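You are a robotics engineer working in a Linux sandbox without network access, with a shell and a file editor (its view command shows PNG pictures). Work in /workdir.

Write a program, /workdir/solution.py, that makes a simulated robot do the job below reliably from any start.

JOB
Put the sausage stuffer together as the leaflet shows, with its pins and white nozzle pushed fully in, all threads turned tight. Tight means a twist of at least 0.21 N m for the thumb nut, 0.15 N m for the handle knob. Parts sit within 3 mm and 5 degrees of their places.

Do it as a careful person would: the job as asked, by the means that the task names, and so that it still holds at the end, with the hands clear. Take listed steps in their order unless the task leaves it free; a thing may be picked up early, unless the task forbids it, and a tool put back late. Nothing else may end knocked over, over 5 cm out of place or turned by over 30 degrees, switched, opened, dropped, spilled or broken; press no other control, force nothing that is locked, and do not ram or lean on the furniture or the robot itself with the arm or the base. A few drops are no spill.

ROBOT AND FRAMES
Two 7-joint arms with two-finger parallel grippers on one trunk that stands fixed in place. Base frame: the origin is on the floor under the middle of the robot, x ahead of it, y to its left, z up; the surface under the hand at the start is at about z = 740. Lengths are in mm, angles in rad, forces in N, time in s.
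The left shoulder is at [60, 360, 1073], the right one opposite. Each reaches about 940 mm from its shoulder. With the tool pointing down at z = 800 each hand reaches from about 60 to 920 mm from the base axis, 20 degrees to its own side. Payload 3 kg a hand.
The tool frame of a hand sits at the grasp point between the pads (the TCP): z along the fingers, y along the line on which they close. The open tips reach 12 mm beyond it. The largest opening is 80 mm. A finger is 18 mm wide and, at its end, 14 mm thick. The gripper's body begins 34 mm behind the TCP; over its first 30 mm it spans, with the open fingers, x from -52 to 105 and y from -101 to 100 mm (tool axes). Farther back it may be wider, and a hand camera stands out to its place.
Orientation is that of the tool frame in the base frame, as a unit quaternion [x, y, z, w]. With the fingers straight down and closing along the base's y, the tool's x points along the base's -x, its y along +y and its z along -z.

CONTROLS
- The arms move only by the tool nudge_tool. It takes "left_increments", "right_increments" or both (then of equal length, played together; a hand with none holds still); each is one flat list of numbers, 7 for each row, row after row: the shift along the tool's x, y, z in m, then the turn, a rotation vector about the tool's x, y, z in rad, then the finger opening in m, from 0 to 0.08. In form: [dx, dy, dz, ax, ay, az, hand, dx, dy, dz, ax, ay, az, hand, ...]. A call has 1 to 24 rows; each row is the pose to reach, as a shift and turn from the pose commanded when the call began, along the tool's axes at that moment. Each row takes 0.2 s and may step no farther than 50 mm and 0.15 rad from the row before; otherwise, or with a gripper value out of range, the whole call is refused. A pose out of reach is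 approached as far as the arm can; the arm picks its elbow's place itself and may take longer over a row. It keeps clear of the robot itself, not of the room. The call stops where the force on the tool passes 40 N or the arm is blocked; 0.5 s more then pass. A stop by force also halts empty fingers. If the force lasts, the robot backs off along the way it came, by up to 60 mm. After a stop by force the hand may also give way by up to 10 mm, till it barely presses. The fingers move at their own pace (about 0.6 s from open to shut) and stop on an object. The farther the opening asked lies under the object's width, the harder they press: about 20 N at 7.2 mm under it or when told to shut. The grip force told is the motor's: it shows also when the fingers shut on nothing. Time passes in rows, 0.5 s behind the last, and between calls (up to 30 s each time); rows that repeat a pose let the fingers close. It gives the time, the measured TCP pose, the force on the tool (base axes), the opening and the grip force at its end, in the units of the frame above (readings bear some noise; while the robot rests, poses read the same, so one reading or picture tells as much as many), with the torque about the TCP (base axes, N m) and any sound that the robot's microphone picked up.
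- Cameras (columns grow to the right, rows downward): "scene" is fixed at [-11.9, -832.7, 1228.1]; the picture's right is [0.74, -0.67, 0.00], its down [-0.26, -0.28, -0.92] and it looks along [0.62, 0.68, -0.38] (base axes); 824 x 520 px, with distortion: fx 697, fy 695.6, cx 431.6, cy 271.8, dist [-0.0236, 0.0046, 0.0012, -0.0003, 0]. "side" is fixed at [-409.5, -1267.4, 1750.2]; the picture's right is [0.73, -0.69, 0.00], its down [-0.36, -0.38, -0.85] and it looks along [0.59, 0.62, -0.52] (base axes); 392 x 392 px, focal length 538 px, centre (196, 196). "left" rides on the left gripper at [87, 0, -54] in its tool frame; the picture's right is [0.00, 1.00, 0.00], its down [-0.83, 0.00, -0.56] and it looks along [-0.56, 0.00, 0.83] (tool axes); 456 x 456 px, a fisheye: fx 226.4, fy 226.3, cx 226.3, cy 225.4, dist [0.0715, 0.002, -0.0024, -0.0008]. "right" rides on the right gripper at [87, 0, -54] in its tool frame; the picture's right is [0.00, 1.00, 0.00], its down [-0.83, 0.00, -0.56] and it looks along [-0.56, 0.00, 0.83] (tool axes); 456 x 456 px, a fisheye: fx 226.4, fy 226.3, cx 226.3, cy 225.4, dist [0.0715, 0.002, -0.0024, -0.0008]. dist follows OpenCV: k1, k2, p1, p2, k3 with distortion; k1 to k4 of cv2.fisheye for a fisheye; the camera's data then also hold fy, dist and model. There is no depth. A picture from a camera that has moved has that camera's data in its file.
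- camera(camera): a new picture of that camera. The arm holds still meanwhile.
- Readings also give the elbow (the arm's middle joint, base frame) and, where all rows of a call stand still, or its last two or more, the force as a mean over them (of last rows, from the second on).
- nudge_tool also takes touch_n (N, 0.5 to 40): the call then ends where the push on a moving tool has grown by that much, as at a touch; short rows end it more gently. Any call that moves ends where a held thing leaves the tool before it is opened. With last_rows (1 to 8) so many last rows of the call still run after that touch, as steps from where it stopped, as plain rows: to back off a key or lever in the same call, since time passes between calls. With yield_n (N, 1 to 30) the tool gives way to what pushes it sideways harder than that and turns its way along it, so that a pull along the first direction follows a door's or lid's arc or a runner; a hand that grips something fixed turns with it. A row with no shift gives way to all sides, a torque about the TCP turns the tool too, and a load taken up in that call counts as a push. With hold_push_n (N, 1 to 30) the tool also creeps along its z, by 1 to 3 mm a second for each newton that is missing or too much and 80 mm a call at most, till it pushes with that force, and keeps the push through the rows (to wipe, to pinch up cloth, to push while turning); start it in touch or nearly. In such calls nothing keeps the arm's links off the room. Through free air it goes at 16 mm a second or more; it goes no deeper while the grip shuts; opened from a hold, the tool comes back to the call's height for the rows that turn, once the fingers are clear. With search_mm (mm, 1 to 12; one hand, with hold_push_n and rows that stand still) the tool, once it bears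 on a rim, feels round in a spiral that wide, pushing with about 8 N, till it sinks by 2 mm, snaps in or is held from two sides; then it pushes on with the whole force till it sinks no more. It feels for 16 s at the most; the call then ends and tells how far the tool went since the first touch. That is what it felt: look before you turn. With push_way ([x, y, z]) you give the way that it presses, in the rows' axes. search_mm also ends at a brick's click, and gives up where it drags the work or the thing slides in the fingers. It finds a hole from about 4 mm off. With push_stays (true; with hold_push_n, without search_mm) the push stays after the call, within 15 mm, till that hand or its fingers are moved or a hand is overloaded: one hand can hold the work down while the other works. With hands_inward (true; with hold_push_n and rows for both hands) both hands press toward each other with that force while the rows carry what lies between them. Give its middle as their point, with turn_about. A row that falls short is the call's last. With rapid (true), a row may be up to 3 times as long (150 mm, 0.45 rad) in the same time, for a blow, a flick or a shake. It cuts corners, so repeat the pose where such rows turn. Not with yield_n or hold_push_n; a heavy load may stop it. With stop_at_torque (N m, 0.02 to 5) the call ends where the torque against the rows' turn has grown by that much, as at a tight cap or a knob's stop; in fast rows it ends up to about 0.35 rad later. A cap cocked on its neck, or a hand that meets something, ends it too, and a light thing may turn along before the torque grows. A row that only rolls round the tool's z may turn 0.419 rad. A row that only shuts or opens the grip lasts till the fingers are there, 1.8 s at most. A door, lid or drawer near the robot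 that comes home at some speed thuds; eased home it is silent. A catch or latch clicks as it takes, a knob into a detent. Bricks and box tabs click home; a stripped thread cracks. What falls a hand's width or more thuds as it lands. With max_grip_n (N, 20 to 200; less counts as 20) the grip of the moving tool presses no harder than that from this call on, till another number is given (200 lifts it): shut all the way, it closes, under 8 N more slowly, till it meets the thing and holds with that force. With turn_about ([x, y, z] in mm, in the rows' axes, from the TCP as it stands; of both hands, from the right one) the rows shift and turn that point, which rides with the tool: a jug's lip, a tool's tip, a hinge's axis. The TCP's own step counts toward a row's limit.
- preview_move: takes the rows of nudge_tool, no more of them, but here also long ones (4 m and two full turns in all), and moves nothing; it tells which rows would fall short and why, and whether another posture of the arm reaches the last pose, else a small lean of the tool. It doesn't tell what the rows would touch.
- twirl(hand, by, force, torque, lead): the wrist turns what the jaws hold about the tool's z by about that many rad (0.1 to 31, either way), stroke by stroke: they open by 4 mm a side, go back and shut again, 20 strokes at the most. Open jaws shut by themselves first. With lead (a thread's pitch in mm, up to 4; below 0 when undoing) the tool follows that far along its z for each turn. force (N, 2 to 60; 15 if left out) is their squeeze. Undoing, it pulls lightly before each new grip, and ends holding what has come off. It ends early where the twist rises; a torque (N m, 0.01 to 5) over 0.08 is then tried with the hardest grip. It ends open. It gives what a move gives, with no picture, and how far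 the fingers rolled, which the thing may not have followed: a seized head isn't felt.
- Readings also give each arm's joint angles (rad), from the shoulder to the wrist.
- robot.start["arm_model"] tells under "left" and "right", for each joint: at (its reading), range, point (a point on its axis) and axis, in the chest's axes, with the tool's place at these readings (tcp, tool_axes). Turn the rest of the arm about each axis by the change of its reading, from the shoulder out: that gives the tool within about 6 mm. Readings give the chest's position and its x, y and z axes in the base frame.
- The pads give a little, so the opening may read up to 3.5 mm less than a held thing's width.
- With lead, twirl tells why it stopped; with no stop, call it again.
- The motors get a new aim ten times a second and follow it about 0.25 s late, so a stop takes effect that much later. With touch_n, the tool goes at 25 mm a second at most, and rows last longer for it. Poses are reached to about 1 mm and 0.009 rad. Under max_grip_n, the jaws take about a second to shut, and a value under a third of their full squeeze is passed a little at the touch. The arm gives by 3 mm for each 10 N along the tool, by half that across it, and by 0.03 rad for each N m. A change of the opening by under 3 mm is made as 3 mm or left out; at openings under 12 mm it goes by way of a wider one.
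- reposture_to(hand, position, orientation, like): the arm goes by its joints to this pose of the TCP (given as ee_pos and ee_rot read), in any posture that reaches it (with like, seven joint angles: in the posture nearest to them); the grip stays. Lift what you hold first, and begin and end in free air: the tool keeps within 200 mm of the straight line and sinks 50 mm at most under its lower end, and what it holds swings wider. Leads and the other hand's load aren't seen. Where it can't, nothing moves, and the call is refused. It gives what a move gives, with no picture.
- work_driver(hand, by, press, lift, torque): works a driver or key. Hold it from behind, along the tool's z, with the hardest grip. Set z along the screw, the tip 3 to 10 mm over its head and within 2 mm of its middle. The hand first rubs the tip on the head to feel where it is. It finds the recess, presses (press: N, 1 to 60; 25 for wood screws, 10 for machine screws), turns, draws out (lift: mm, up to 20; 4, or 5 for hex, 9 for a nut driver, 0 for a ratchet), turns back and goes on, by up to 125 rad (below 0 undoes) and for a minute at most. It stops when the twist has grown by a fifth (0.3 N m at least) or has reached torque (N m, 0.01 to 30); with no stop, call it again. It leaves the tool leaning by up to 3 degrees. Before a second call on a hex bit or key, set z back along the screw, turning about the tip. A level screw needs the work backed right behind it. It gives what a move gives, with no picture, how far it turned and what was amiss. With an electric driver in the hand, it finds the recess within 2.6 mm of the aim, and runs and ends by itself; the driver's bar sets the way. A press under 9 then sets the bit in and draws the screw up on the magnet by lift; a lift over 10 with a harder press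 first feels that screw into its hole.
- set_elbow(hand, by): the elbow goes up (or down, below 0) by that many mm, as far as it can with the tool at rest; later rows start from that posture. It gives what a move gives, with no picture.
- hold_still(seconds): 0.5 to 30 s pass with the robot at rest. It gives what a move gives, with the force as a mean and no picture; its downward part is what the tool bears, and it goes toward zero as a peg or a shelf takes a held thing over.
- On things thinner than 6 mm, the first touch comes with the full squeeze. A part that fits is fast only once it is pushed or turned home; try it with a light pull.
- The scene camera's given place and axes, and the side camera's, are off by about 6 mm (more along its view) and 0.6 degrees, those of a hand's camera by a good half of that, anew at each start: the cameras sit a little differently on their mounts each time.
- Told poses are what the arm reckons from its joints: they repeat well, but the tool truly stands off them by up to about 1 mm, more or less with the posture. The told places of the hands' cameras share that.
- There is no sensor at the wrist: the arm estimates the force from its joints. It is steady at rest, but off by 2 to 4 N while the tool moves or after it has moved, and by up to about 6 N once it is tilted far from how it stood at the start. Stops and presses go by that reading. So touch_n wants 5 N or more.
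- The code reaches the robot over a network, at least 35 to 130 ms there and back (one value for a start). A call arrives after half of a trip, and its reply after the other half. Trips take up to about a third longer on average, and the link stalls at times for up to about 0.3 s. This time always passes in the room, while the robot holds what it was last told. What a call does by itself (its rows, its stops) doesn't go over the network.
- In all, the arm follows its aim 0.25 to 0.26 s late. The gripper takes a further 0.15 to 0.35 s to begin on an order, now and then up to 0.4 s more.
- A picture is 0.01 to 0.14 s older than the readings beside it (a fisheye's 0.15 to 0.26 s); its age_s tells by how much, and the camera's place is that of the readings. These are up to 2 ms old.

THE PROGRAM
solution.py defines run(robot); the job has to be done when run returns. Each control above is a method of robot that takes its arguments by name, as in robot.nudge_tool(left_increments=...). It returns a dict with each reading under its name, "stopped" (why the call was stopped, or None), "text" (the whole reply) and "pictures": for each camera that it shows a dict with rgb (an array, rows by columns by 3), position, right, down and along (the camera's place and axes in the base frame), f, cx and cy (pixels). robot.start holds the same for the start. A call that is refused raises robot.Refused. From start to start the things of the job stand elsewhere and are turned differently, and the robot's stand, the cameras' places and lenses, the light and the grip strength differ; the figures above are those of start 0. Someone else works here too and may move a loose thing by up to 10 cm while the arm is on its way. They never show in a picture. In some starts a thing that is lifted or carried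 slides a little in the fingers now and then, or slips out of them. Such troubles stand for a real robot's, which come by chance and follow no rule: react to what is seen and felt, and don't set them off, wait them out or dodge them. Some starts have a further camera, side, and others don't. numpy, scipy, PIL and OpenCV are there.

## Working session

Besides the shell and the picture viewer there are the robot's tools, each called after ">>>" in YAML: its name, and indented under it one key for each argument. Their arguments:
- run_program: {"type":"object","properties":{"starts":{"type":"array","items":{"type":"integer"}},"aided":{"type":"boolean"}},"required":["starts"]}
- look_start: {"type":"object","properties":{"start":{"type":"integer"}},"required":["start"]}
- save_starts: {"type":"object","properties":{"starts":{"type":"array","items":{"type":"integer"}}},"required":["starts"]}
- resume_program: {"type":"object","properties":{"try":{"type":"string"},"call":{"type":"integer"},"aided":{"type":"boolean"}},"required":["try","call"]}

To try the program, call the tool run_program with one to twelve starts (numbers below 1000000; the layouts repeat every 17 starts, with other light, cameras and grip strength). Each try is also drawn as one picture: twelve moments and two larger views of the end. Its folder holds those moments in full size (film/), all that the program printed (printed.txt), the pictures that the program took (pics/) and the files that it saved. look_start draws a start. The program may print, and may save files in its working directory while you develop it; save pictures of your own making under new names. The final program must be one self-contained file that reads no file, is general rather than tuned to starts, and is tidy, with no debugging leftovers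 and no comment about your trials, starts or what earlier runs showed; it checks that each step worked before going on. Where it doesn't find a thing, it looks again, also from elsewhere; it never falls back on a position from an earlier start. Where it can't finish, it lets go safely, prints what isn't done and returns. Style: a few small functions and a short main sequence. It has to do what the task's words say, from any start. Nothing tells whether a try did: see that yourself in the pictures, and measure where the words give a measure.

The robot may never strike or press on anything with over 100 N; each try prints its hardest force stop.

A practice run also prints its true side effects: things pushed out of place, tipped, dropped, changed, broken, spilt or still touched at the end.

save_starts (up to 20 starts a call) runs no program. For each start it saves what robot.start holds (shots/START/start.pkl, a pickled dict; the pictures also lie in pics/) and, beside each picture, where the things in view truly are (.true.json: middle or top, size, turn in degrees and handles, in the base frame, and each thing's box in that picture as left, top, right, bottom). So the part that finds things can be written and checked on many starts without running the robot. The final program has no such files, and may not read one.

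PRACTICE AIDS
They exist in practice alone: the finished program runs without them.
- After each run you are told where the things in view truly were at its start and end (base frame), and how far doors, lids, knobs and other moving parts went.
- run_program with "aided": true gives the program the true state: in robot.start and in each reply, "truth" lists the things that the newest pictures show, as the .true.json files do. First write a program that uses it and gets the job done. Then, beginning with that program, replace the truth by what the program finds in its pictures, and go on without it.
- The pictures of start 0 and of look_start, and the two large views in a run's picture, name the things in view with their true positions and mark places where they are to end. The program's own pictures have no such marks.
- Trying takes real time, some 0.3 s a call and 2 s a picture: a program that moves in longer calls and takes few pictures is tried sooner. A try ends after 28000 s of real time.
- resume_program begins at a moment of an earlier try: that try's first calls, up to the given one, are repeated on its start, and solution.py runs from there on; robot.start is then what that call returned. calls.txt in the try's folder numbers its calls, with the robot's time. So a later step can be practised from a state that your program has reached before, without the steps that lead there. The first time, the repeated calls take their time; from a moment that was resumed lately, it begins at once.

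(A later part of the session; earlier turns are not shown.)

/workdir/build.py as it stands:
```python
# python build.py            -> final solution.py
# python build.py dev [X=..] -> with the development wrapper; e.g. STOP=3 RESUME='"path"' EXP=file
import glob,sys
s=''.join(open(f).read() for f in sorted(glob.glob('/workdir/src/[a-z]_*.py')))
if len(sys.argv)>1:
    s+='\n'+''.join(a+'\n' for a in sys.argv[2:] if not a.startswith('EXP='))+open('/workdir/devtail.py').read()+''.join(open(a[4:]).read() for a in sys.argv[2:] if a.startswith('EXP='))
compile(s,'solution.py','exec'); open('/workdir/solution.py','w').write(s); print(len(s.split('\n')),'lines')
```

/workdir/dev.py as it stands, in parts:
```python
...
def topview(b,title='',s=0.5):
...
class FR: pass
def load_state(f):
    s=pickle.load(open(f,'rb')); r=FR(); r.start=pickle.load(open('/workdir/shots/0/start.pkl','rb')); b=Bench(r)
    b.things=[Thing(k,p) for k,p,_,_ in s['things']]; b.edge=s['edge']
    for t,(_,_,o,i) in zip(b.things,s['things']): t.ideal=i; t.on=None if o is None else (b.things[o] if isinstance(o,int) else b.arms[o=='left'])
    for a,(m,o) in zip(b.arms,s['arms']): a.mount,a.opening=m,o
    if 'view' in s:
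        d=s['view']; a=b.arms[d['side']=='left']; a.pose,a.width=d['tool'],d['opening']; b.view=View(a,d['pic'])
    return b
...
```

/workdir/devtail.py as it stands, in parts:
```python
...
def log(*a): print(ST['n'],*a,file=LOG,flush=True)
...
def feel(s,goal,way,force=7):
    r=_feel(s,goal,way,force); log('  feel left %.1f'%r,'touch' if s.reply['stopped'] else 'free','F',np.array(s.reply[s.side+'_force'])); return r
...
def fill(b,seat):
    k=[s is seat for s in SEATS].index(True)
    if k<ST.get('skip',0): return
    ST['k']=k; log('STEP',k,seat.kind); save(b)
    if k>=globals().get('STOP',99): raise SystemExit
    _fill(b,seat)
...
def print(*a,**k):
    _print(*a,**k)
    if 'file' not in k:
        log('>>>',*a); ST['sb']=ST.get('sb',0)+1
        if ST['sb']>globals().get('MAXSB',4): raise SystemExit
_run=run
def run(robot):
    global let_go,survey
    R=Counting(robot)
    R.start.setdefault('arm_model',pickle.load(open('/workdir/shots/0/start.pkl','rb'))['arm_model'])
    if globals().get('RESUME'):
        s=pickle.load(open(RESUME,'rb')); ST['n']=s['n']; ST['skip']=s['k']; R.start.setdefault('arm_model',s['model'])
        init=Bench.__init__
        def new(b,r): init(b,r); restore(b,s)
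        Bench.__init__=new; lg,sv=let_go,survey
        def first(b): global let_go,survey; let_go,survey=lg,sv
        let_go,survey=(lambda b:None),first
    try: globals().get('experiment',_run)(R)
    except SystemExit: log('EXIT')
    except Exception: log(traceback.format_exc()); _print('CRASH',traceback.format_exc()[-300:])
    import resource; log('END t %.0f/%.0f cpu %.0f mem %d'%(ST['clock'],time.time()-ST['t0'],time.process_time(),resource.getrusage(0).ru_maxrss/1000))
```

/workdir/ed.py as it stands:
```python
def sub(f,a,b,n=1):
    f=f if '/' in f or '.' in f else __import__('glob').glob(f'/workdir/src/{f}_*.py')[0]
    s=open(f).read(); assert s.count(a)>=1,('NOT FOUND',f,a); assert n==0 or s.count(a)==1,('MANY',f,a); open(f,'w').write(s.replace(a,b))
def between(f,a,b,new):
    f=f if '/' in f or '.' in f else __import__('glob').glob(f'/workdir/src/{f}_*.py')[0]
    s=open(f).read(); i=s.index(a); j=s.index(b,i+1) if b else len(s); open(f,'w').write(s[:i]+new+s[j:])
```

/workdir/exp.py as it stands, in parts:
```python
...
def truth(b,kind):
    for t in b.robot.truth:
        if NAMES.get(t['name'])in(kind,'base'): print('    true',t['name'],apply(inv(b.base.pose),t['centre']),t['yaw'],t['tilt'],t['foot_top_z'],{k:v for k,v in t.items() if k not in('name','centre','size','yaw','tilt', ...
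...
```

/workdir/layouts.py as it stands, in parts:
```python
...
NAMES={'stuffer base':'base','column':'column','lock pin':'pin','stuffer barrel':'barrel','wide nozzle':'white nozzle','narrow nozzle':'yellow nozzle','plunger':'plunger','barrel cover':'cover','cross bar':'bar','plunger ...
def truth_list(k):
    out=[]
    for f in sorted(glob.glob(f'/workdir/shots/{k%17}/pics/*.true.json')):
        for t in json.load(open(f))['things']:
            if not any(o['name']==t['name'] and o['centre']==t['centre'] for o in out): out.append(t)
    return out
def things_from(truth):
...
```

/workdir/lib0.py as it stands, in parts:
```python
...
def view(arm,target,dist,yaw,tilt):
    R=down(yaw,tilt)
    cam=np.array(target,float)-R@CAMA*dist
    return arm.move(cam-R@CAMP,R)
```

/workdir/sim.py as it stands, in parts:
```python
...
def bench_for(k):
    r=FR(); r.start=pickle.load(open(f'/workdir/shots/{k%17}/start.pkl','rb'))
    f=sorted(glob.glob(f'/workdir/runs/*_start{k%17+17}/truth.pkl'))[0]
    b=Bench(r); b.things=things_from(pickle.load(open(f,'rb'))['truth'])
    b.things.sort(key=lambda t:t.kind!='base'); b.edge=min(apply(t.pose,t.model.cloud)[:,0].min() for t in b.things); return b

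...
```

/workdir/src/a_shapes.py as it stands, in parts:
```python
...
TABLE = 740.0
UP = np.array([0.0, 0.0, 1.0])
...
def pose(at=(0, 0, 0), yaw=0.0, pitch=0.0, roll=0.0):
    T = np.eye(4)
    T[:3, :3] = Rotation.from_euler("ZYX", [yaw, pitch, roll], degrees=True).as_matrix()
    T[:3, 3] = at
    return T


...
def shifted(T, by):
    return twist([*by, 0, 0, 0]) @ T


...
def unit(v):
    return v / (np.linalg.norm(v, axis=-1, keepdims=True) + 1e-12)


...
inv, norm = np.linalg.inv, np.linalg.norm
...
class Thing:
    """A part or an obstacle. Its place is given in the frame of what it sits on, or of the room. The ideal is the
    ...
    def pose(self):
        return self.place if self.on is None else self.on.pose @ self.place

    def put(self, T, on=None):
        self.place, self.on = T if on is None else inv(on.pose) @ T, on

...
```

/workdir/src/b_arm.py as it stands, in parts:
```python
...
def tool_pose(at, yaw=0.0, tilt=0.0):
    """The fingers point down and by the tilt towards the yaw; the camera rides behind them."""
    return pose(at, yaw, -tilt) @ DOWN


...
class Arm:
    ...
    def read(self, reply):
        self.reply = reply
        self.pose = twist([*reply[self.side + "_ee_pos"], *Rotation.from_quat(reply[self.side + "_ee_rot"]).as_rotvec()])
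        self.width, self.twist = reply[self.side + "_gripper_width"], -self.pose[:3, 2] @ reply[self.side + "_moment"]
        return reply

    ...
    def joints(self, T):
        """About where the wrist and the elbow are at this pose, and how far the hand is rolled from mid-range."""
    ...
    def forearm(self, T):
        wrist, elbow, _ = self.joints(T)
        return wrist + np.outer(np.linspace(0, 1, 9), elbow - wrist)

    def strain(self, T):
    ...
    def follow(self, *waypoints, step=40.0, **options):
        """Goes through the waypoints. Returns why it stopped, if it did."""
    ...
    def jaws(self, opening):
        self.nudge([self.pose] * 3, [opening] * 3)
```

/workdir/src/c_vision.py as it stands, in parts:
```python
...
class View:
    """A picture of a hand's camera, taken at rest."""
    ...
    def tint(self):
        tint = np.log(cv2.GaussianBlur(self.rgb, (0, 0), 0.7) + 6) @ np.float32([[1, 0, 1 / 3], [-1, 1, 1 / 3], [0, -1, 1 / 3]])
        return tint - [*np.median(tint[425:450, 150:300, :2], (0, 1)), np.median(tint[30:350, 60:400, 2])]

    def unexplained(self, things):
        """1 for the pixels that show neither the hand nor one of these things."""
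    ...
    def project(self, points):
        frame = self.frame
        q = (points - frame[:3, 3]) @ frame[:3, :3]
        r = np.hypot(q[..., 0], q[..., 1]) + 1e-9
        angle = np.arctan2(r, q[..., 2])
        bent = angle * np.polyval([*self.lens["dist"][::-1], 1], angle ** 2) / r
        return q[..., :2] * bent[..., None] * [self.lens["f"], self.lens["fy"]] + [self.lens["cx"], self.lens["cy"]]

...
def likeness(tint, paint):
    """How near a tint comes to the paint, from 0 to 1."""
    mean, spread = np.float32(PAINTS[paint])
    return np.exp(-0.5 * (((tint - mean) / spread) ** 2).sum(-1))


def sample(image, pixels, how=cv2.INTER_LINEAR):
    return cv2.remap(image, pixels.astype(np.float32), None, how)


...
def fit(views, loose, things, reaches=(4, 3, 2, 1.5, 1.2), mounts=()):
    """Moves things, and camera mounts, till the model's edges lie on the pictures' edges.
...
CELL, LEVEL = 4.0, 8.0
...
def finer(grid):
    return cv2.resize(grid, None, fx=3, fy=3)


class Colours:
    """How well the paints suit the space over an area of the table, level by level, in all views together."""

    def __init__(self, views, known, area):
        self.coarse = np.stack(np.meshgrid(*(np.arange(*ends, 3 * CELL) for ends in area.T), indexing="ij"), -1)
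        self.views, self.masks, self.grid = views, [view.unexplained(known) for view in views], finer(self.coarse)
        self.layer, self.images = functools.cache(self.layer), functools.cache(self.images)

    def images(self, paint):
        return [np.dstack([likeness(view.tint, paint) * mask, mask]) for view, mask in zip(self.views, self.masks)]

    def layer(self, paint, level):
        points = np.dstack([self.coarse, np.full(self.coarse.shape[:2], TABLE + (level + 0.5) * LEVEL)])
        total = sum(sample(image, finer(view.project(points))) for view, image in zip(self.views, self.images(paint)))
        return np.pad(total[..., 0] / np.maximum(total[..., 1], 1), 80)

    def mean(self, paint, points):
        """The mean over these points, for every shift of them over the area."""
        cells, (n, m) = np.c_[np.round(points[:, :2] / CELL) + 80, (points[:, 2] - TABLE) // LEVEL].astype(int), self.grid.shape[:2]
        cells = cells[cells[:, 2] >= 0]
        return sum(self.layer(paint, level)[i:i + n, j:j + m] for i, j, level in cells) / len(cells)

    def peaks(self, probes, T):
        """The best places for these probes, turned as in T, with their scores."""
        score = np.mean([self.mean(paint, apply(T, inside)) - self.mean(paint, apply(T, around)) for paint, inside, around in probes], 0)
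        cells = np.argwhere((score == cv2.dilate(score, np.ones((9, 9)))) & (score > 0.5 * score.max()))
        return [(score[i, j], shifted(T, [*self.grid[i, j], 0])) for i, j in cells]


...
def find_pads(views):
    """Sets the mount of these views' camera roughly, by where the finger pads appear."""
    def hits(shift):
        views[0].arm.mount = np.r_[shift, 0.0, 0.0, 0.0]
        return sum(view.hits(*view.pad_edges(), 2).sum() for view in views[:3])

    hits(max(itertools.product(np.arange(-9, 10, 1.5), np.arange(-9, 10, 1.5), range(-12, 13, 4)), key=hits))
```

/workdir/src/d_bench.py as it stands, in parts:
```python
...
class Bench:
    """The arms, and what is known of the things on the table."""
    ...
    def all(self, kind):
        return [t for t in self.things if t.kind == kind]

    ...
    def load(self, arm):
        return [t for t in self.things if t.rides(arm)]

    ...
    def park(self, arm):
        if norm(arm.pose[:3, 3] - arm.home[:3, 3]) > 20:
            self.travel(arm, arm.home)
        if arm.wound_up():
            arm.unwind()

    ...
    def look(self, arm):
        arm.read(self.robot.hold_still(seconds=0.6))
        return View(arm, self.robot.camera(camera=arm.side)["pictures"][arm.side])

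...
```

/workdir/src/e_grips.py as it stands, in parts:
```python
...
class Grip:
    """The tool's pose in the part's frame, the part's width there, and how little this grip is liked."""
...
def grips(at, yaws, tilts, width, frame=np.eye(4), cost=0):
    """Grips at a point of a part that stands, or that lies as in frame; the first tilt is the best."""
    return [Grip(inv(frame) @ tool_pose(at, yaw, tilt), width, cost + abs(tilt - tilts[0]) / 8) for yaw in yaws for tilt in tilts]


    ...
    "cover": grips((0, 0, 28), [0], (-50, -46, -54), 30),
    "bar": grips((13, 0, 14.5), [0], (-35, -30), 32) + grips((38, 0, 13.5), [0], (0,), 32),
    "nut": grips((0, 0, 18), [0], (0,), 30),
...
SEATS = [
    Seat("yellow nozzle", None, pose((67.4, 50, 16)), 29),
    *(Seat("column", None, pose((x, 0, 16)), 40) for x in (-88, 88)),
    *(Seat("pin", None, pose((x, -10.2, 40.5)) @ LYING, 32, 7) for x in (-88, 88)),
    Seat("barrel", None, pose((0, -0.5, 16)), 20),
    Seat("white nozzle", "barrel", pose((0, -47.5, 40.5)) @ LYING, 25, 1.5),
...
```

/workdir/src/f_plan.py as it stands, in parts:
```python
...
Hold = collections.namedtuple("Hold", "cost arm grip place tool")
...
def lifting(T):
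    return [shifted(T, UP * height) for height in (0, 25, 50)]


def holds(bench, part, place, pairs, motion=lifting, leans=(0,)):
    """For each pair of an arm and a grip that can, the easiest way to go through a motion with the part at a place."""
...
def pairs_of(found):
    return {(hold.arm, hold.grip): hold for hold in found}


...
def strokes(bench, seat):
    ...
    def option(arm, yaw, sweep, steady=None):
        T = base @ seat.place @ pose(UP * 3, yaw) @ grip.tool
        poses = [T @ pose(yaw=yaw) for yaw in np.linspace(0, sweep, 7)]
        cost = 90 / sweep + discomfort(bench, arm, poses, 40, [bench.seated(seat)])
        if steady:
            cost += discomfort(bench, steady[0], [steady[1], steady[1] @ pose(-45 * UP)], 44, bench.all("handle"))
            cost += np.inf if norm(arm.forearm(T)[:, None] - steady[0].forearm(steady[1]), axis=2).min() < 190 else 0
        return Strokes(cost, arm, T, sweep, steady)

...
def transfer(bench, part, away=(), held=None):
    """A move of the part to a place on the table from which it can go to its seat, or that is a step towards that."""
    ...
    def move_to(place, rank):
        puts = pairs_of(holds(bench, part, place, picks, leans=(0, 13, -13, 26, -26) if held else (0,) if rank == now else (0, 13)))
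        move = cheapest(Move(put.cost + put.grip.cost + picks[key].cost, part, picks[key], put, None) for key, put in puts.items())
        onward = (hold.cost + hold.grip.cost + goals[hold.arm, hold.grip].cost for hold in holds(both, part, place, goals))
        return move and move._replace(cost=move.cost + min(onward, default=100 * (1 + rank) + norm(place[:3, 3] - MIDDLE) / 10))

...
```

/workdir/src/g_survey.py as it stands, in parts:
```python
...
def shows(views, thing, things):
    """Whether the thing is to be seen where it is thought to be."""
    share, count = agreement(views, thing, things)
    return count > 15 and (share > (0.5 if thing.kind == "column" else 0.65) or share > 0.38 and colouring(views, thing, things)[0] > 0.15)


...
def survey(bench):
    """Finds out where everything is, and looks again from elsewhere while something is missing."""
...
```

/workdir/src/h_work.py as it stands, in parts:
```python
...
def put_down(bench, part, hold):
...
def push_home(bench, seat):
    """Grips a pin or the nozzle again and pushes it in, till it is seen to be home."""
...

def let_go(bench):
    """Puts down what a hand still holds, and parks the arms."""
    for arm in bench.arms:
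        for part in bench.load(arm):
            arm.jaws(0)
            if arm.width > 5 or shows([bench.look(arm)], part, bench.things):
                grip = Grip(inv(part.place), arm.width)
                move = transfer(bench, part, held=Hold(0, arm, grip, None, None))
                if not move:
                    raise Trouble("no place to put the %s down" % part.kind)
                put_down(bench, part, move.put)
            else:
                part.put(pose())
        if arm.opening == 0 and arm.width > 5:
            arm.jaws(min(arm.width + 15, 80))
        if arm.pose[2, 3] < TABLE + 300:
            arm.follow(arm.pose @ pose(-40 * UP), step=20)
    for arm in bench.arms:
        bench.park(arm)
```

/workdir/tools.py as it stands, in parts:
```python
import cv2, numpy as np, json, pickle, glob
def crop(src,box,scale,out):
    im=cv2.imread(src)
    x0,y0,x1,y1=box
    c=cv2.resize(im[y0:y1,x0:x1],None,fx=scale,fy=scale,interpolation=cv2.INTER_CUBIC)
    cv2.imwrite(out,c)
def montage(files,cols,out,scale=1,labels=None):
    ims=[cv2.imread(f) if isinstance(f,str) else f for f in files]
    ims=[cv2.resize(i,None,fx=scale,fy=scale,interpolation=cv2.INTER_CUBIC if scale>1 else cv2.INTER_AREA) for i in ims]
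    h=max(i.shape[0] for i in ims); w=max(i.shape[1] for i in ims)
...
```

View /workdir/v/m.png

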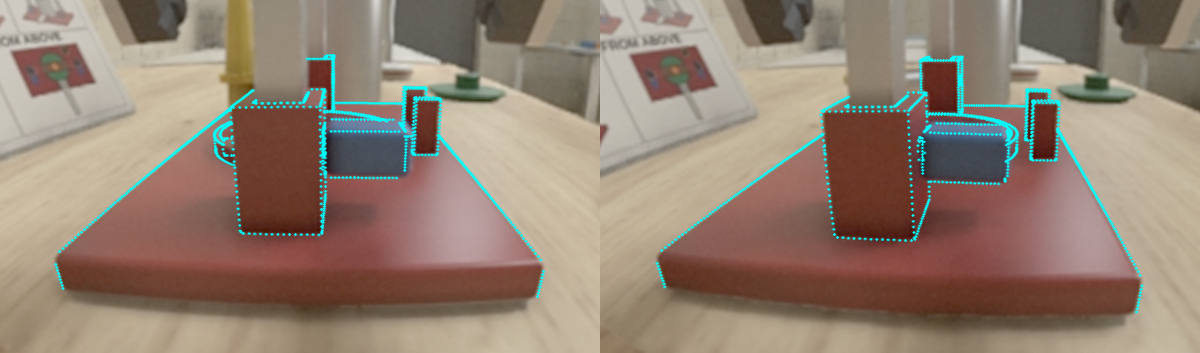

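```bash
cd /workdir; cat sim.py; cat layouts.py; cat dev.py
```

```text
exec(open('/workdir/dev.py').read())
import time,sys
class FR: pass
def bench_for(k):
    r=FR(); r.start=pickle.load(open(f'/workdir/shots/{k%17}/start.pkl','rb'))
    f=sorted(glob.glob(f'/workdir/runs/*_start{k%17+17}/truth.pkl'))[0]
    b=Bench(r); b.things=things_from(pickle.load(open(f,'rb'))['truth'])
    b.things.sort(key=lambda t:t.kind!='base'); b.edge=min(apply(t.pose,t.model.cloud)[:,0].min() for t in b.things); return b

if __name__=='__main__':
  for k in map(int,sys.argv[1:]):
    b=bench_for(k); t0=time.time()
    s=f'{k} base {b.base.pose[:2,3].round()} {heading(b.base.pose[:,0]):.0f}: '
    try:
      for seat in SEATS:
        for n in range(12):
            m=next_move(b,seat)
            if isinstance(m,Drag):
                s+='DRAG %s %s '%(m.thing.kind,m.shift[:2].round()); m.thing.put(shifted(m.thing.pose,m.shift-unit(m.shift)*(7 if m.thing is b.base else 15))); continue
            s+='%s%s:%s%.0f '%('' if m.seat else '>',m.part.kind[:4],m.pick.arm.side[0],m.cost)
            m.part.put(m.put.place,b.base if m.seat else None)
            if m.seat: break
        else: raise Trouble('loop')
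        if seat.torque: q=strokes(b,seat); s+='(%s%d) '%(q.arm.side[0],q.sweep)
    except Trouble as e: s+='TROUBLE %s %s'%(seat.kind,e)
    print(s,'%.0fs'%(time.time()-t0),flush=True)
import json,glob
NAMES={'stuffer base':'base','column':'column','lock pin':'pin','stuffer barrel':'barrel','wide nozzle':'white nozzle','narrow nozzle':'yellow nozzle','plunger':'plunger','barrel cover':'cover','cross bar':'bar','plunger handle':'handle','thumb nut':'nut','handle knob':'knob','parts holder':'holder'}
def truth_list(k):
    out=[]
    for f in sorted(glob.glob(f'/workdir/shots/{k%17}/pics/*.true.json')):
        for t in json.load(open(f))['things']:
            if not any(o['name']==t['name'] and o['centre']==t['centre'] for o in out): out.append(t)
    return out
def things_from(truth):
    T=[]
    for t in truth:
        kind=NAMES.get(t['name'],'leaflet' if 'leaf' in t['name'] or 'instr' in t['name'] else None)
        if kind is None: print('unknown',t); continue
        P=pose((*t['centre'][:2],t['foot_top_z'][0]),t['yaw'])
        if kind=='base': P=P@pose((0,4,0))
        if kind=='barrel': P=P@pose((0,14.5,0))
        if kind=='pin': P=P@pose((0,0,8))@LYING
        if kind in('column','white nozzle','yellow nozzle'): continue
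        T.append(Thing(kind,P))
        if kind=='holder':
            h=T[-1]
            T+=[Thing(k,p,h) for k,p in HOLDER_LOAD]
    return T
import glob,os
for _f in sorted(glob.glob('/workdir/src/[a-z]_*.py')): exec(compile(open(_f).read(),_f,'exec'))
import pickle
from tools import montage
class FakeArm:
    def __init__(s,side): s.side=side; s.mount=np.zeros(6)
def load_views(f):
    D=pickle.load(open(f,'rb')); A={k:FakeArm(k) for k in('left','right')}; V=[]
    for d in D:
        a=A[d['side']]; a.pose=np.eye(4); a.pose[:3,:3]=d['R']; a.pose[:3,3]=d['p']; a.width=d.get('open',80); V.append(View(a,d['pic']))
    return D,A,V
def overlay(v,show,things=None,size=500,gain=1.3,full=False,pad=10):
    things=show if things is None else things
    px=[v.project(apply(t.pose,visible_outline(v,t,things)[0])) for t in show]
    px=np.vstack(px+[np.zeros((0,2))])
    if full or len(px)==0: lo,hi=np.zeros(2),np.full(2,456.)
    else: lo=px.min(0)-pad; hi=px.max(0)+pad
    s=size/(hi-lo).max()
    M=np.array([[s,0,-lo[0]*s],[0,s,-lo[1]*s]])
    im=cv2.warpAffine(v.rgb,M,tuple(((hi-lo)*s).astype(int)),flags=cv2.INTER_CUBIC)
    im=(255*np.clip(im/255,0,1)**(1/gain)).astype(np.uint8)[...,::-1].copy()
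    for q in (px-lo)*s: cv2.circle(im,(int(q[0]*4),int(q[1]*4)),3,(255,255,0),-1,cv2.LINE_AA,2)
    return im[::-1,::-1].copy()
exec(open('/workdir/layouts.py').read())
np.set_printoptions(precision=2,suppress=True,linewidth=200)
def load_run(k,run='037'):
    D=pickle.load(open(f'/workdir/runs/{run}_start{k}/views.pkl','rb')); A={s:FakeArm(s) for s in('left','right')}; V=[]
    for d in D:
        a=A[d['side']]; a.pose=d['tool']; a.width=d['opening']; V.append(View(a,d['pic'])); V[-1].tag=d['tag']
    return A,V,things_from(truth_list(k))
def xyz(T): return np.r_[T[:3,3],np.degrees(untwist(T)[3:])]
def load_cal(k):
    A,V,T=load_run(k); m,TT=pickle.load(open(f'/workdir/v/m{k}.pkl','rb'))
    for s in A: A[s].mount=m[s]
    return A,V,[Thing(*t) for t in TT]
def topview(b,title='',s=0.5):
    im=np.full((int(850*s),int(1250*s),3),255,np.uint8)
    px=lambda p:(int((500-p[1])*s),int((1150-p[0])*s))
    for x in range(300,1151,100): cv2.line(im,px((x,500)),px((x,-750)),(230,230,230)); cv2.putText(im,str(x),px((x,500)),0,.3,(0,0,0))
    for y in range(-700,501,100): cv2.line(im,px((300,y)),px((1150,y)),(230,230,230)); cv2.putText(im,str(y),px((305,y)),0,.3,(0,0,0))
    for t in b.things:
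        for _,sh in t.model.solids:
            P=apply(t.pose@sh.frame,sh.edges(None,7)[0]); cv2.polylines(im,[cv2.convexHull(np.array([px(p) for p in P],np.int32))],True,(0,0,200) if t.kind in('base','leaflet','holder') else (150,0,0),1)
        if not t.on: cv2.putText(im,t.kind[:4],px(t.pose[:3,3]+[-12,10,0]),0,.35,(0,100,0))
    cv2.putText(im,title,(40,15),0,.5,(0,0,0)); return im
class FR: pass
def load_state(f):
    s=pickle.load(open(f,'rb')); r=FR(); r.start=pickle.load(open('/workdir/shots/0/start.pkl','rb')); b=Bench(r)
    b.things=[Thing(k,p) for k,p,_,_ in s['things']]; b.edge=s['edge']
    for t,(_,_,o,i) in zip(b.things,s['things']): t.ideal=i; t.on=None if o is None else (b.things[o] if isinstance(o,int) else b.arms[o=='left'])
    for a,(m,o) in zip(b.arms,s['arms']): a.mount,a.opening=m,o
    if 'view' in s:
        d=s['view']; a=b.arms[d['side']=='left']; a.pose,a.width=d['tool'],d['opening']; b.view=View(a,d['pic'])
    return b
def view_at(b,run,call,width):
    d=glob.glob(f'/workdir/runs/{run}_*')[0]; calls=[l.split() for l in open(d+'/calls.txt')]
    n=sum(c[3]=='camera' for c in calls[:call]); f=[f for f in sorted(glob.glob(d+'/pics/*.png'),key=lambda f:int(f.split('/')[-1].split('_')[0])) if '/000_' not in f][n-1]
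    pic=json.load(open(f[:-3]+'json')); pic['rgb']=cv2.imread(f)[...,::-1]; a=b.arms['left' in f]; a.width=width
    D=[x for x in pickle.load(open(sorted(glob.glob(d+'/views*.pkl'))[0],'rb')) if x['side']==a.side][0]; a.pose=D['tool']; K=inv(View(a,D['pic']).told)@D['tool']
    a.pose=View(a,pic).told@K; return View(a,pic)
```

```bash
cd /workdir; export OMP_NUM_THREADS=1; python - <<'E'
exec(open('ed.py').read())
sub('e','pose((x, -10.2, 40.5))','pose((x, -10.6, 40.5))')
sub('e','grips((13, 0, 14.5), [0], (-35, -30), 32) + grips((38','grips((38')
sub('b','''        wrist, elbow, _ = self.joints(T)
        return wrist + np.outer(np.linspace(0, 1, 9), elbow - wrist)
''','''        """Points along the middle of the forearm, and along its bulge to the left."""
        wrist, elbow, _ = self.joints(T)
        middle = wrist + np.outer(np.linspace(0, 1, 9), elbow - wrist)
        return np.vstack([middle, middle[:4] + 55 * unit(np.cross(wrist - self.shoulder, T[:3, 2]))])
''')
sub('f','axis=2).min() < 190 else 0','axis=2).min() < 160 else 0')
sub('f','''        puts = pairs_of(holds(bench, part, place, picks, leans=(0, 13, -13, 26, -26) if held else (0,) if rank == now else (0, 13)))
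''','''        leans = (0, 13, -13, 26, -26) if held else (0,) if rank == now else (0, 13)
        puts = pairs_of(holds(bench, part, place, picks, lambda T: lifting(shifted(T, UP * (3 if held else 0))), leans))
''')
exec(open('dev.py').read())
for k in range(17):
    L=truth_list(k); print(k,len(L),[ (t['name'],t['centre'],t['yaw']) for t in L if t['name'] not in NAMES])
E
python - <<'E'
import os; os.chdir('/workdir')
exec(open('dev.py').read())
r=FR(); r.start=pickle.load(open('/workdir/shots/0/start.pkl','rb')); b=Bench(r)
a=b.arms[0]; T=tool_pose((600,-360,800)); print(a.forearm(T)[[0,9]])
E
```

```text
0 16 []
1 16 []
2 16 [('leaflet', [892.0, -233.0, 873.0], -92.0)]
3 16 []
4 16 [('leaflet', [857.0, -119.0, 873.0], -98.0)]
5 16 []
6 16 []
7 16 []
8 16 []
9 16 []
10 16 []
11 15 []
12 16 []
13 16 []
14 16 []
15 16 []
16 16 []
[[ 512.   -359.97 1007.  ]
 [ 512.02 -304.97 1007.  ]]
```

```bash
cd /workdir; export OMP_NUM_THREADS=1; python - <<'E'
exec(open('ed.py').read())
sub('sim.py','''    f=sorted(glob.glob(f'/workdir/runs/*_start{k%17+17}/truth.pkl'))[0]
    b=Bench(r); b.things=things_from(pickle.load(open(f,'rb'))['truth'])
''','''    f=sorted(glob.glob(f'/workdir/runs/*_start{k%17+17}/truth.pkl'))
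    b=Bench(r); b.things=things_from(pickle.load(open(f[0],'rb'))['truth'] if f else truth_list(k))
    if not b.all('leaflet'): b.things.append(Thing('leaflet',pose((max(b.all('base')[0].pose[0,3]+250,900),-150,740),-90)))
''')
E
(timeout 560 python sim.py 9 10 11 12 0 1 2 3 > v/o1.txt 2>&1 &) ; timeout 560 python sim.py 13 14 15 16 4 6 7 8 > v/o2.txt 2>&1; sleep 5; cat v/o1.txt v/o2.txt
```

```text
13 base [ 687. -142.] -89: >nut:r1 DRAG base [-37.   0.] yell:r4 colu:l1 colu:l9 pin:l5 pin:l10 barr:r0 whit:l3 plun:r0 cove:r2 bar:r6 nut:r1 (r135) nut:r1 (r135) hand:r2 TROUBLE knob no way to bring the knob to its place 214s
14 base [ 771. -203.] 5: >pin:r6 DRAG base [-37.   0.] yell:l27 colu:l8 >colu:l7 colu:r3 >barr:r1 pin:r3 >pin:l13 pin:r8 barr:r0 >whit:l5 whit:r2 plun:r1 cove:r4 bar:r10 nut:r1 (r90) nut:r6 (r135) hand:r5 knob:r1 (r45)  26s
15 base [717. -55.] -105: yell:l8 colu:l3 colu:l5 pin:r4 pin:r4 barr:r0 whit:l5 plun:r2 cove:r2 bar:l13 nut:l3 (l135) nut:r1 (r135) hand:r7 knob:r4 (l90)  17s
16 base [645. -36.] -91: yell:r3 colu:l0 colu:l3 >pin:r7 pin:r3 >pin:r8 pin:l3 barr:r0 whit:r5 plun:r2 cove:r2 bar:l6 nut:r1 (l135) nut:r1 (r135) hand:r2 knob:r1 (l90)  26s
4 base [553. -18.] -171: yell:l2 colu:l0 colu:l0 pin:l7 >pin:l9 pin:l3 barr:r0 whit:l4 plun:r0 cove:r2 bar:l8 nut:l1 (r90) nut:r4 (r90) hand:r2 knob:r1 (r45)  24s
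6 base [713. -76.] -86: >pin:r8 yell:l12 colu:l6 colu:l8 pin:r3 pin:r5 barr:r1 whit:l8 plun:r2 cove:r2 >bar:l12 bar:r6 nut:l2 (l135) nut:r1 (r135) hand:r3 >knob:r4 knob:r1 (l90)  22s
7 base [736. -75.] 106: >pin:l118 >nut:r4 DRAG base [-127.    0.] yell:l3 colu:l5 colu:l1 >pin:r13 pin:r8 pin:l6 barr:r0 whit:l10 plun:r2 cove:r2 bar:l7 nut:r1 (r135) >nut:r6 nut:l1 (l135) hand:l3 knob:r1 (l90)  35s
8 base [ 779. -161.] -88: yell:r9 colu:r13 >colu:l2 colu:r2 >plun:r3 pin:r3 pin:r3 barr:r0 whit:r7 plun:r3 cove:r2 >bar:l13 bar:r8 nut:r5 (r135) nut:r2 (r135) hand:r5 knob:r7 (r90)  19s
```

```bash
cd /workdir; export OMP_NUM_THREADS=1; cat v/o1.txt; pkill -f sim.py; (timeout 300 python sim.py 10 12 0 1 2 3 > v/o1.txt 2>&1 &) ; python - <<'E'
exec(open('sim.py').read().split("if __name__")[0])
ims=[topview(bench_for(k),'L%d'%k) for k in (5,9,13,11)]
cv2.imwrite('v/top.png',np.vstack([np.hstack(ims[:2]),np.hstack(ims[2:])]))
E
```

```text
(no output)
```

View /workdir/v/top.png

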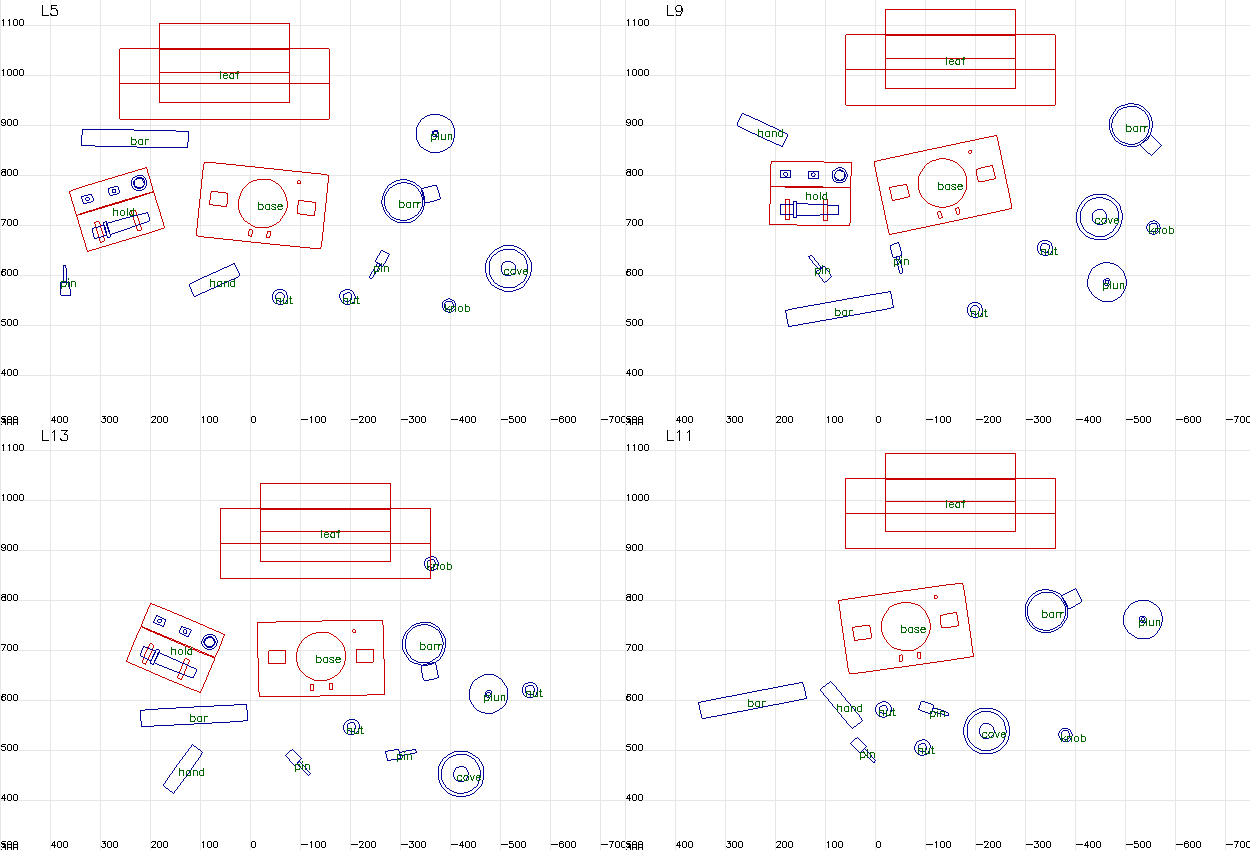

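```bash
cd /workdir; export OMP_NUM_THREADS=1; python - <<'E'
exec(open('ed.py').read())
between('h','def let_go(bench):',None,'''def set_aside(bench, part):
    """Puts a held part down on the table, or at worst on whatever is under it."""
    arm = part.on
    move = transfer(bench, part, held=Hold(0, arm, Grip(inv(part.place), arm.width), None, None))
    if move:
        return put_down(bench, part, move.put)
    arm.feel(shifted(arm.pose, (TABLE - arm.pose[2, 3]) * UP), UP)
    part.put(part.pose)


def let_go(bench):
    """Puts down what a hand still holds, and parks the arms."""
    for arm in bench.arms:
        for part in bench.load(arm):
            arm.jaws(0)
            if arm.width > 5 or shows([bench.look(arm)], part, bench.things):
                set_aside(bench, part)
            else:
                part.put(pose())
        if arm.opening == 0 and arm.width > 2:
            arm.jaws(min(arm.width + 15, 80))
        if arm.pose[2, 3] < TABLE + 300:
            arm.follow(arm.pose @ pose(-40 * UP), step=20)
    for arm in bench.arms:
        bench.park(arm)
''')
between('i','def run(robot):',None,'''def assemble(bench, undone):
    let_go(bench)
    survey(bench)
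    while undone:
        fill(bench, undone[0])
        undone.pop(0)
    push_home(bench, next(seat for seat in SEATS if seat.kind == "white nozzle"))
    let_go(bench)


def attempt(work, *arguments):
    try:
        work(*arguments)
        return True
    except Exception as trouble:
        print("Setback:", trouble)
        return False


def run(robot):
    bench, undone = Bench(robot), list(SEATS)
    if any(attempt(assemble, bench, undone) for _ in range(12)):
        print("The stuffer is put together.")
    else:
        attempt(let_go, bench)
        print("Not done:", ", ".join(seat.kind for seat in undone) or "the last check of the white nozzle")
''')
sub('devtail.py',"""        log('>>>',*a); ST""","""        import sys
        if sys.exc_info()[0] not in (None,Trouble): log(traceback.format_exc()[-700:])
        log('>>>',*a); ST""")
E
cat v/o1.txt; python build.py dev STOP=0 MAXT=900; (for i in $(seq 1 12); do sleep 15; ps -eo pcpu,rss,cmd --sort=-rss | head -6 | cut -c1-120; free -m | sed -n 2p; done > v/ps.txt 2>&1 &)
```

```text
1635 lines
```

>>> run_program:
  starts: [9,11,13]
  aided: true

```text
start 9: the program ran to its end; ended at 38 s after 28 calls; force stops 0; side effects: none; picture: runs/054_start9/film.png
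truly, at the start (base frame, mm): stuffer base middle [780.0, -136.0, 768.0], turned -78.0 degrees; column middle [801.0, 179.0, 834.0], turned -91.0 degrees; lock pin middle [615.0, 112.0, 748.0], turned -52.0 degrees; column middle [800.0, 124.0, 834.0], turned -91.0 degrees; lock pin middle [633.0, -46.0, 748.0], turned 104.0 degrees; stuffer barrel middle [889.0, -522.0, 797.0], turned -45.0 degrees; wide nozzle middle [730.0, 132.0, 770.0], turned -73.0 degrees; plunger middle [586.0, -464.0, 850.0], turned -107.0 degrees; barrel cover middle [716.0, -449.0, 754.0], turned -76.0 degrees; cross bar middle [532.0, 71.0, 746.0], turned 100.0 degrees; plunger handle middle [890.0, 225.0, 748.0], turned 65.0 degrees; narrow nozzle middle [799.0, 71.0, 827.0], turned -91.0 degrees; thumb nut middle [530.0, -200.0, 751.0], turned -161.0 degrees; thumb nut middle [654.0, -340.0, 751.0], turned 147.0 degrees; handle knob middle [695.0, -557.0, 752.0], turned -8.0 degrees; parts holder middle [763.0, 129.0, 767.0], turned -91.0 degrees
truly, at the end (base frame, mm): stuffer base middle [780.0, -136.0, 768.0], turned -78.0 degrees; column middle [801.0, 179.0, 834.0], turned -91.0 degrees; lock pin middle [615.0, 112.0, 748.0], turned -52.0 degrees; column middle [800.0, 124.0, 834.0], turned -91.0 degrees; lock pin middle [633.0, -46.0, 748.0], turned 104.0 degrees; stuffer barrel middle [889.0, -522.0, 797.0], turned -45.0 degrees; wide nozzle middle [730.0, 132.0, 770.0], turned -73.0 degrees; plunger middle [586.0, -464.0, 850.0], turned -107.0 degrees; barrel cover middle [716.0, -449.0, 754.0], turned -76.0 degrees; cross bar middle [532.0, 71.0, 746.0], turned 100.0 degrees; plunger handle middle [890.0, 225.0, 748.0], turned 65.0 degrees; narrow nozzle middle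 [799.0, 71.0, 827.0], turned -91.0 degrees; thumb nut middle [530.0, -200.0, 751.0], turned -161.0 degrees; thumb nut middle [654.0, -340.0, 751.0], turned 147.0 degrees; handle knob middle [695.0, -557.0, 752.0], turned -8.0 degrees; parts holder middle [763.0, 129.0, 767.0], turned -91.0 degrees

start 11: the program ran to its end; ended at 39 s after 27 calls; force stops 0; side effects: none; picture: runs/054_start11/film.png
truly, at the start (base frame, mm): stuffer base middle [743.0, -62.0, 768.0], turned -82.0 degrees; column middle [822.0, 279.0, 834.0], turned -106.0 degrees; lock pin middle [498.0, 21.0, 748.0], turned 134.0 degrees; column middle [807.0, 226.0, 834.0], turned -106.0 degrees; lock pin middle [580.0, -119.0, 748.0], turned 162.0 degrees; stuffer barrel middle [784.0, -356.0, 797.0], turned 26.0 degrees; wide nozzle middle [742.0, 253.0, 770.0], turned -88.0 degrees; plunger middle [761.0, -536.0, 850.0], turned 9.0 degrees; barrel cover middle [538.0, -223.0, 754.0], turned -90.0 degrees; cross bar middle [599.0, 245.0, 746.0], turned -79.0 degrees; plunger handle middle [590.0, 67.0, 748.0], turned 39.0 degrees; narrow nozzle middle [792.0, 175.0, 827.0], turned -106.0 degrees; thumb nut middle [505.0, -95.0, 751.0], turned -110.0 degrees; thumb nut middle [581.0, -17.0, 751.0], turned -78.0 degrees; handle knob middle [530.0, -381.0, 752.0], turned -8.0 degrees
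truly, at the end (base frame, mm): stuffer base middle [743.0, -62.0, 768.0], turned -82.0 degrees; column middle [822.0, 279.0, 834.0], turned -106.0 degrees; lock pin middle [498.0, 21.0, 748.0], turned 134.0 degrees; column middle [807.0, 226.0, 834.0], turned -106.0 degrees; lock pin middle [580.0, -119.0, 748.0], turned 162.0 degrees; stuffer barrel middle [784.0, -356.0, 797.0], turned 26.0 degrees; wide nozzle middle [742.0, 253.0, 770.0], turned -88.0 degrees; plunger middle [761.0, -536.0, 850.0], turned 9.0 degrees; barrel cover middle [538.0, -223.0, 754.0], turned -90.0 degrees; cross bar middle [599.0, 245.0, 746.0], turned -79.0 degrees; plunger handle middle [590.0, 67.0, 748.0], turned 39.0 degrees; narrow nozzle middle [792.0, 175.0, 827.0], turned -106.0 degrees; thumb nut middle [505.0, -95.0, 751.0], turned -110.0 degrees; thumb nut middle [581.0, -17.0, 751.0], turned -78.0 degrees; handle knob middle [530.0, -381.0, 752.0], turned -8.0 degrees; parts holder middle [772.0, 241.0, 767.0], turned -106.0 degrees

start 13: the program ran to its end; ended at 37 s after 27 calls; force stops 0; side effects: none; picture: runs/054_start13/film.png
truly, at the start (base frame, mm): stuffer base middle [683.0, -142.0, 768.0], turned -89.0 degrees; column middle [759.0, 180.0, 834.0], turned -113.0 degrees; lock pin middle [473.0, -99.0, 748.0], turned 133.0 degrees; column middle [737.0, 129.0, 834.0], turned -113.0 degrees; lock pin middle [493.0, -303.0, 748.0], turned -171.0 degrees; stuffer barrel middle [698.0, -351.0, 797.0], turned -79.0 degrees; wide nozzle middle [675.0, 164.0, 770.0], turned -95.0 degrees; plunger middle [612.0, -477.0, 850.0], turned 9.0 degrees; barrel cover middle [452.0, -422.0, 754.0], turned -145.0 degrees; cross bar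 middle [569.0, 112.0, 746.0], turned 93.0 degrees; plunger handle middle [462.0, 134.0, 748.0], turned 144.0 degrees; narrow nozzle middle [716.0, 81.0, 827.0], turned -113.0 degrees; thumb nut middle [546.0, -203.0, 751.0], turned -73.0 degrees; thumb nut middle [620.0, -560.0, 751.0], turned 135.0 degrees; handle knob middle [873.0, -363.0, 752.0], turned -78.0 degrees; parts holder middle [704.0, 149.0, 767.0], turned -113.0 degrees
truly, at the end (base frame, mm): stuffer base middle [683.0, -142.0, 768.0], turned -89.0 degrees; column middle [759.0, 180.0, 834.0], turned -113.0 degrees; lock pin middle [473.0, -99.0, 748.0], turned 133.0 degrees; column middle [737.0, 129.0, 834.0], turned -113.0 degrees; lock pin middle [493.0, -303.0, 748.0], turned -171.0 degrees; stuffer barrel middle [698.0, -351.0, 797.0], turned -79.0 degrees; wide nozzle middle [675.0, 164.0, 770.0], turned -95.0 degrees; plunger middle [612.0, -477.0, 850.0], turned 9.0 degrees; barrel cover middle [452.0, -422.0, 754.0], turned -145.0 degrees; cross bar middle [569.0, 112.0, 746.0], turned 93.0 degrees; plunger handle middle [462.0, 134.0, 748.0], turned 144.0 degrees; narrow nozzle middle [716.0, 81.0, 827.0], turned -113.0 degrees; thumb nut middle [546.0, -203.0, 751.0], turned -73.0 degrees; thumb nut middle [620.0, -560.0, 751.0], turned 135.0 degrees; handle knob middle [873.0, -363.0, 752.0], turned -78.0 degrees; parts holder middle [704.0, 149.0, 767.0], turned -113.0 degrees
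```

```bash
cd /workdir; tail -22 v/ps.txt; cat v/o1.txt; for k in 9 11 13; do cat runs/054_start$k/log.txt | cut -c1-200; ls runs/054_start$k | tr '\n' ' '; done
```

```text
Mem:            3984        1073        2812          13         322        2911
%CPU   RSS CMD
 0.3 16268 /process_api --firecracker-init --addr 0.0.0.0:2024 --max-ws-buffer-size 32768 --block-local-connections --lo
Mem:            3984        1410        2476          13         322        2574
%CPU   RSS CMD
 0.3 16224 /process_api --firecracker-init --addr 0.0.0.0:2024 --max-ws-buffer-size 32768 --block-local-connections --lo
Mem:            3984         474        3397          13         336        3509
%CPU   RSS CMD
 0.3 14372 /process_api --firecracker-init --addr 0.0.0.0:2024 --max-ws-buffer-size 32768 --block-local-connections --lo
 0.0  5156 bash /dev/fd/3
 0.0  3964 ps -eo pcpu,rss,cmd --sort=-rss
Mem:            3984         398        3449          13         361        3586
28 SURVEY done t 38/87 [-0.9  0.1 -6.1 -0.2  0.0  0.3] [ 1.1  0.6 -7.5 -0.1  0.3 -0.3]
28 STEP 0 yellow nozzle
28 EXIT
28 END t 38/87 cpu 30 mem 523
calls.txt film film.png log.txt pics printed.txt s28.pkl solution.py views28.pkl 27 SURVEY done t 39/88 [ 0.1 -1.5 -3.9 -0.3  0.0 -0.2] [-0.2  2.0  1.4  0.0  0.3 -0.2]
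27 STEP 0 yellow nozzle
27 EXIT
27 END t 39/88 cpu 31 mem 524
calls.txt film film.png log.txt pics printed.txt s27.pkl solution.py views27.pkl 27 SURVEY done t 37/88 [ 0.2 -2.3 -0.6 -0.1 -0.4 -0.3] [-0.2  0.5 -5.1 -0.0 -0.0 -0.3]
27 STEP 0 yellow nozzle
27 EXIT
27 END t 37/88 cpu 31 mem 523
calls.txt film film.png log.txt pics printed.txt s27.pkl solution.py views27.pkl 
```

```bash
cd /workdir; export OMP_NUM_THREADS=1; pkill -f sim.py; python - <<'E'
exec(open('ed.py').read())
between('c','class Colours:','    def mean(self, paint, points):','''class Colours:
    """How well the paints suit the space over an area of the table, level by level, in all views together."""

    def __init__(self, views, known, area):
        coarse = np.stack(np.meshgrid(*(np.arange(*ends, 3 * CELL) for ends in area.T), indexing="ij"), -1)
        masks = [view.unexplained(known) for view in views]

        @functools.cache
        def images(paint):
            return [np.dstack([likeness(view.tint, paint) * mask, mask]) for view, mask in zip(views, masks)]

        @functools.cache
        def layer(paint, level):
            points = np.dstack([coarse, np.full(coarse.shape[:2], TABLE + (level + 0.5) * LEVEL)])
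            total = sum(sample(image, finer(view.project(points))) for view, image in zip(views, images(paint)))
            return np.pad(total[..., 0] / np.maximum(total[..., 1], 1), 80)

        self.grid, self.layer = finer(coarse), layer

''')
sub('c','return tint - [*np.median(tint[425:450, 150:300, :2], (0, 1)), np.median(tint[30:350, 60:400, 2])]','return tint - np.float32([*np.median(tint[425:450, 150:300, :2], (0, 1)), np.median(tint[30:350, 60:400, 2])])')
sub('sim.py','''    r=FR(); r.start''','''    f=sorted(glob.glob(f'/workdir/states/{k}.pkl'))
    if f: return load_state(f[0])
    r=FR(); r.start''')
E
mkdir -p states; cp runs/054_start9/s28.pkl states/9.pkl; cp runs/054_start11/s27.pkl states/11.pkl; cp runs/054_start13/s27.pkl states/13.pkl
(timeout 300 python sim.py 11 13 0 1 2 3 > v/o1.txt 2>&1 &) ; python - <<'E'
exec(open('sim.py').read().split("if __name__")[0])
import resource
ims=[topview(bench_for(k),'L%d'%k) for k in (9,13,10,12)]
cv2.imwrite('v/top.png',np.vstack([np.hstack(ims[:2]),np.hstack(ims[2:])]))
b=Bench(bench_for(9).robot); D=pickle.load(open('runs/054_start9/views28.pkl','rb')); V=[]
for d in D:
    a=b.arms[d['side']=='left']; a.pose,a.width=d['tool'],d['opening']; V.append(View(a,d['pic']))
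def tour(b,d):
    for a in b.arms:
        W=[v for v in V if v.arm is a]; find_pads(W); fit(W,{},[],(4,2.5,1.5),[a])
    return V
print(resource.getrusage(0).ru_maxrss/1000); t0=time.time()
survey(b); print(resource.getrusage(0).ru_maxrss/1000,time.time()-t0)
E
```

```text
117.42
215.464 24.83204197883606
```

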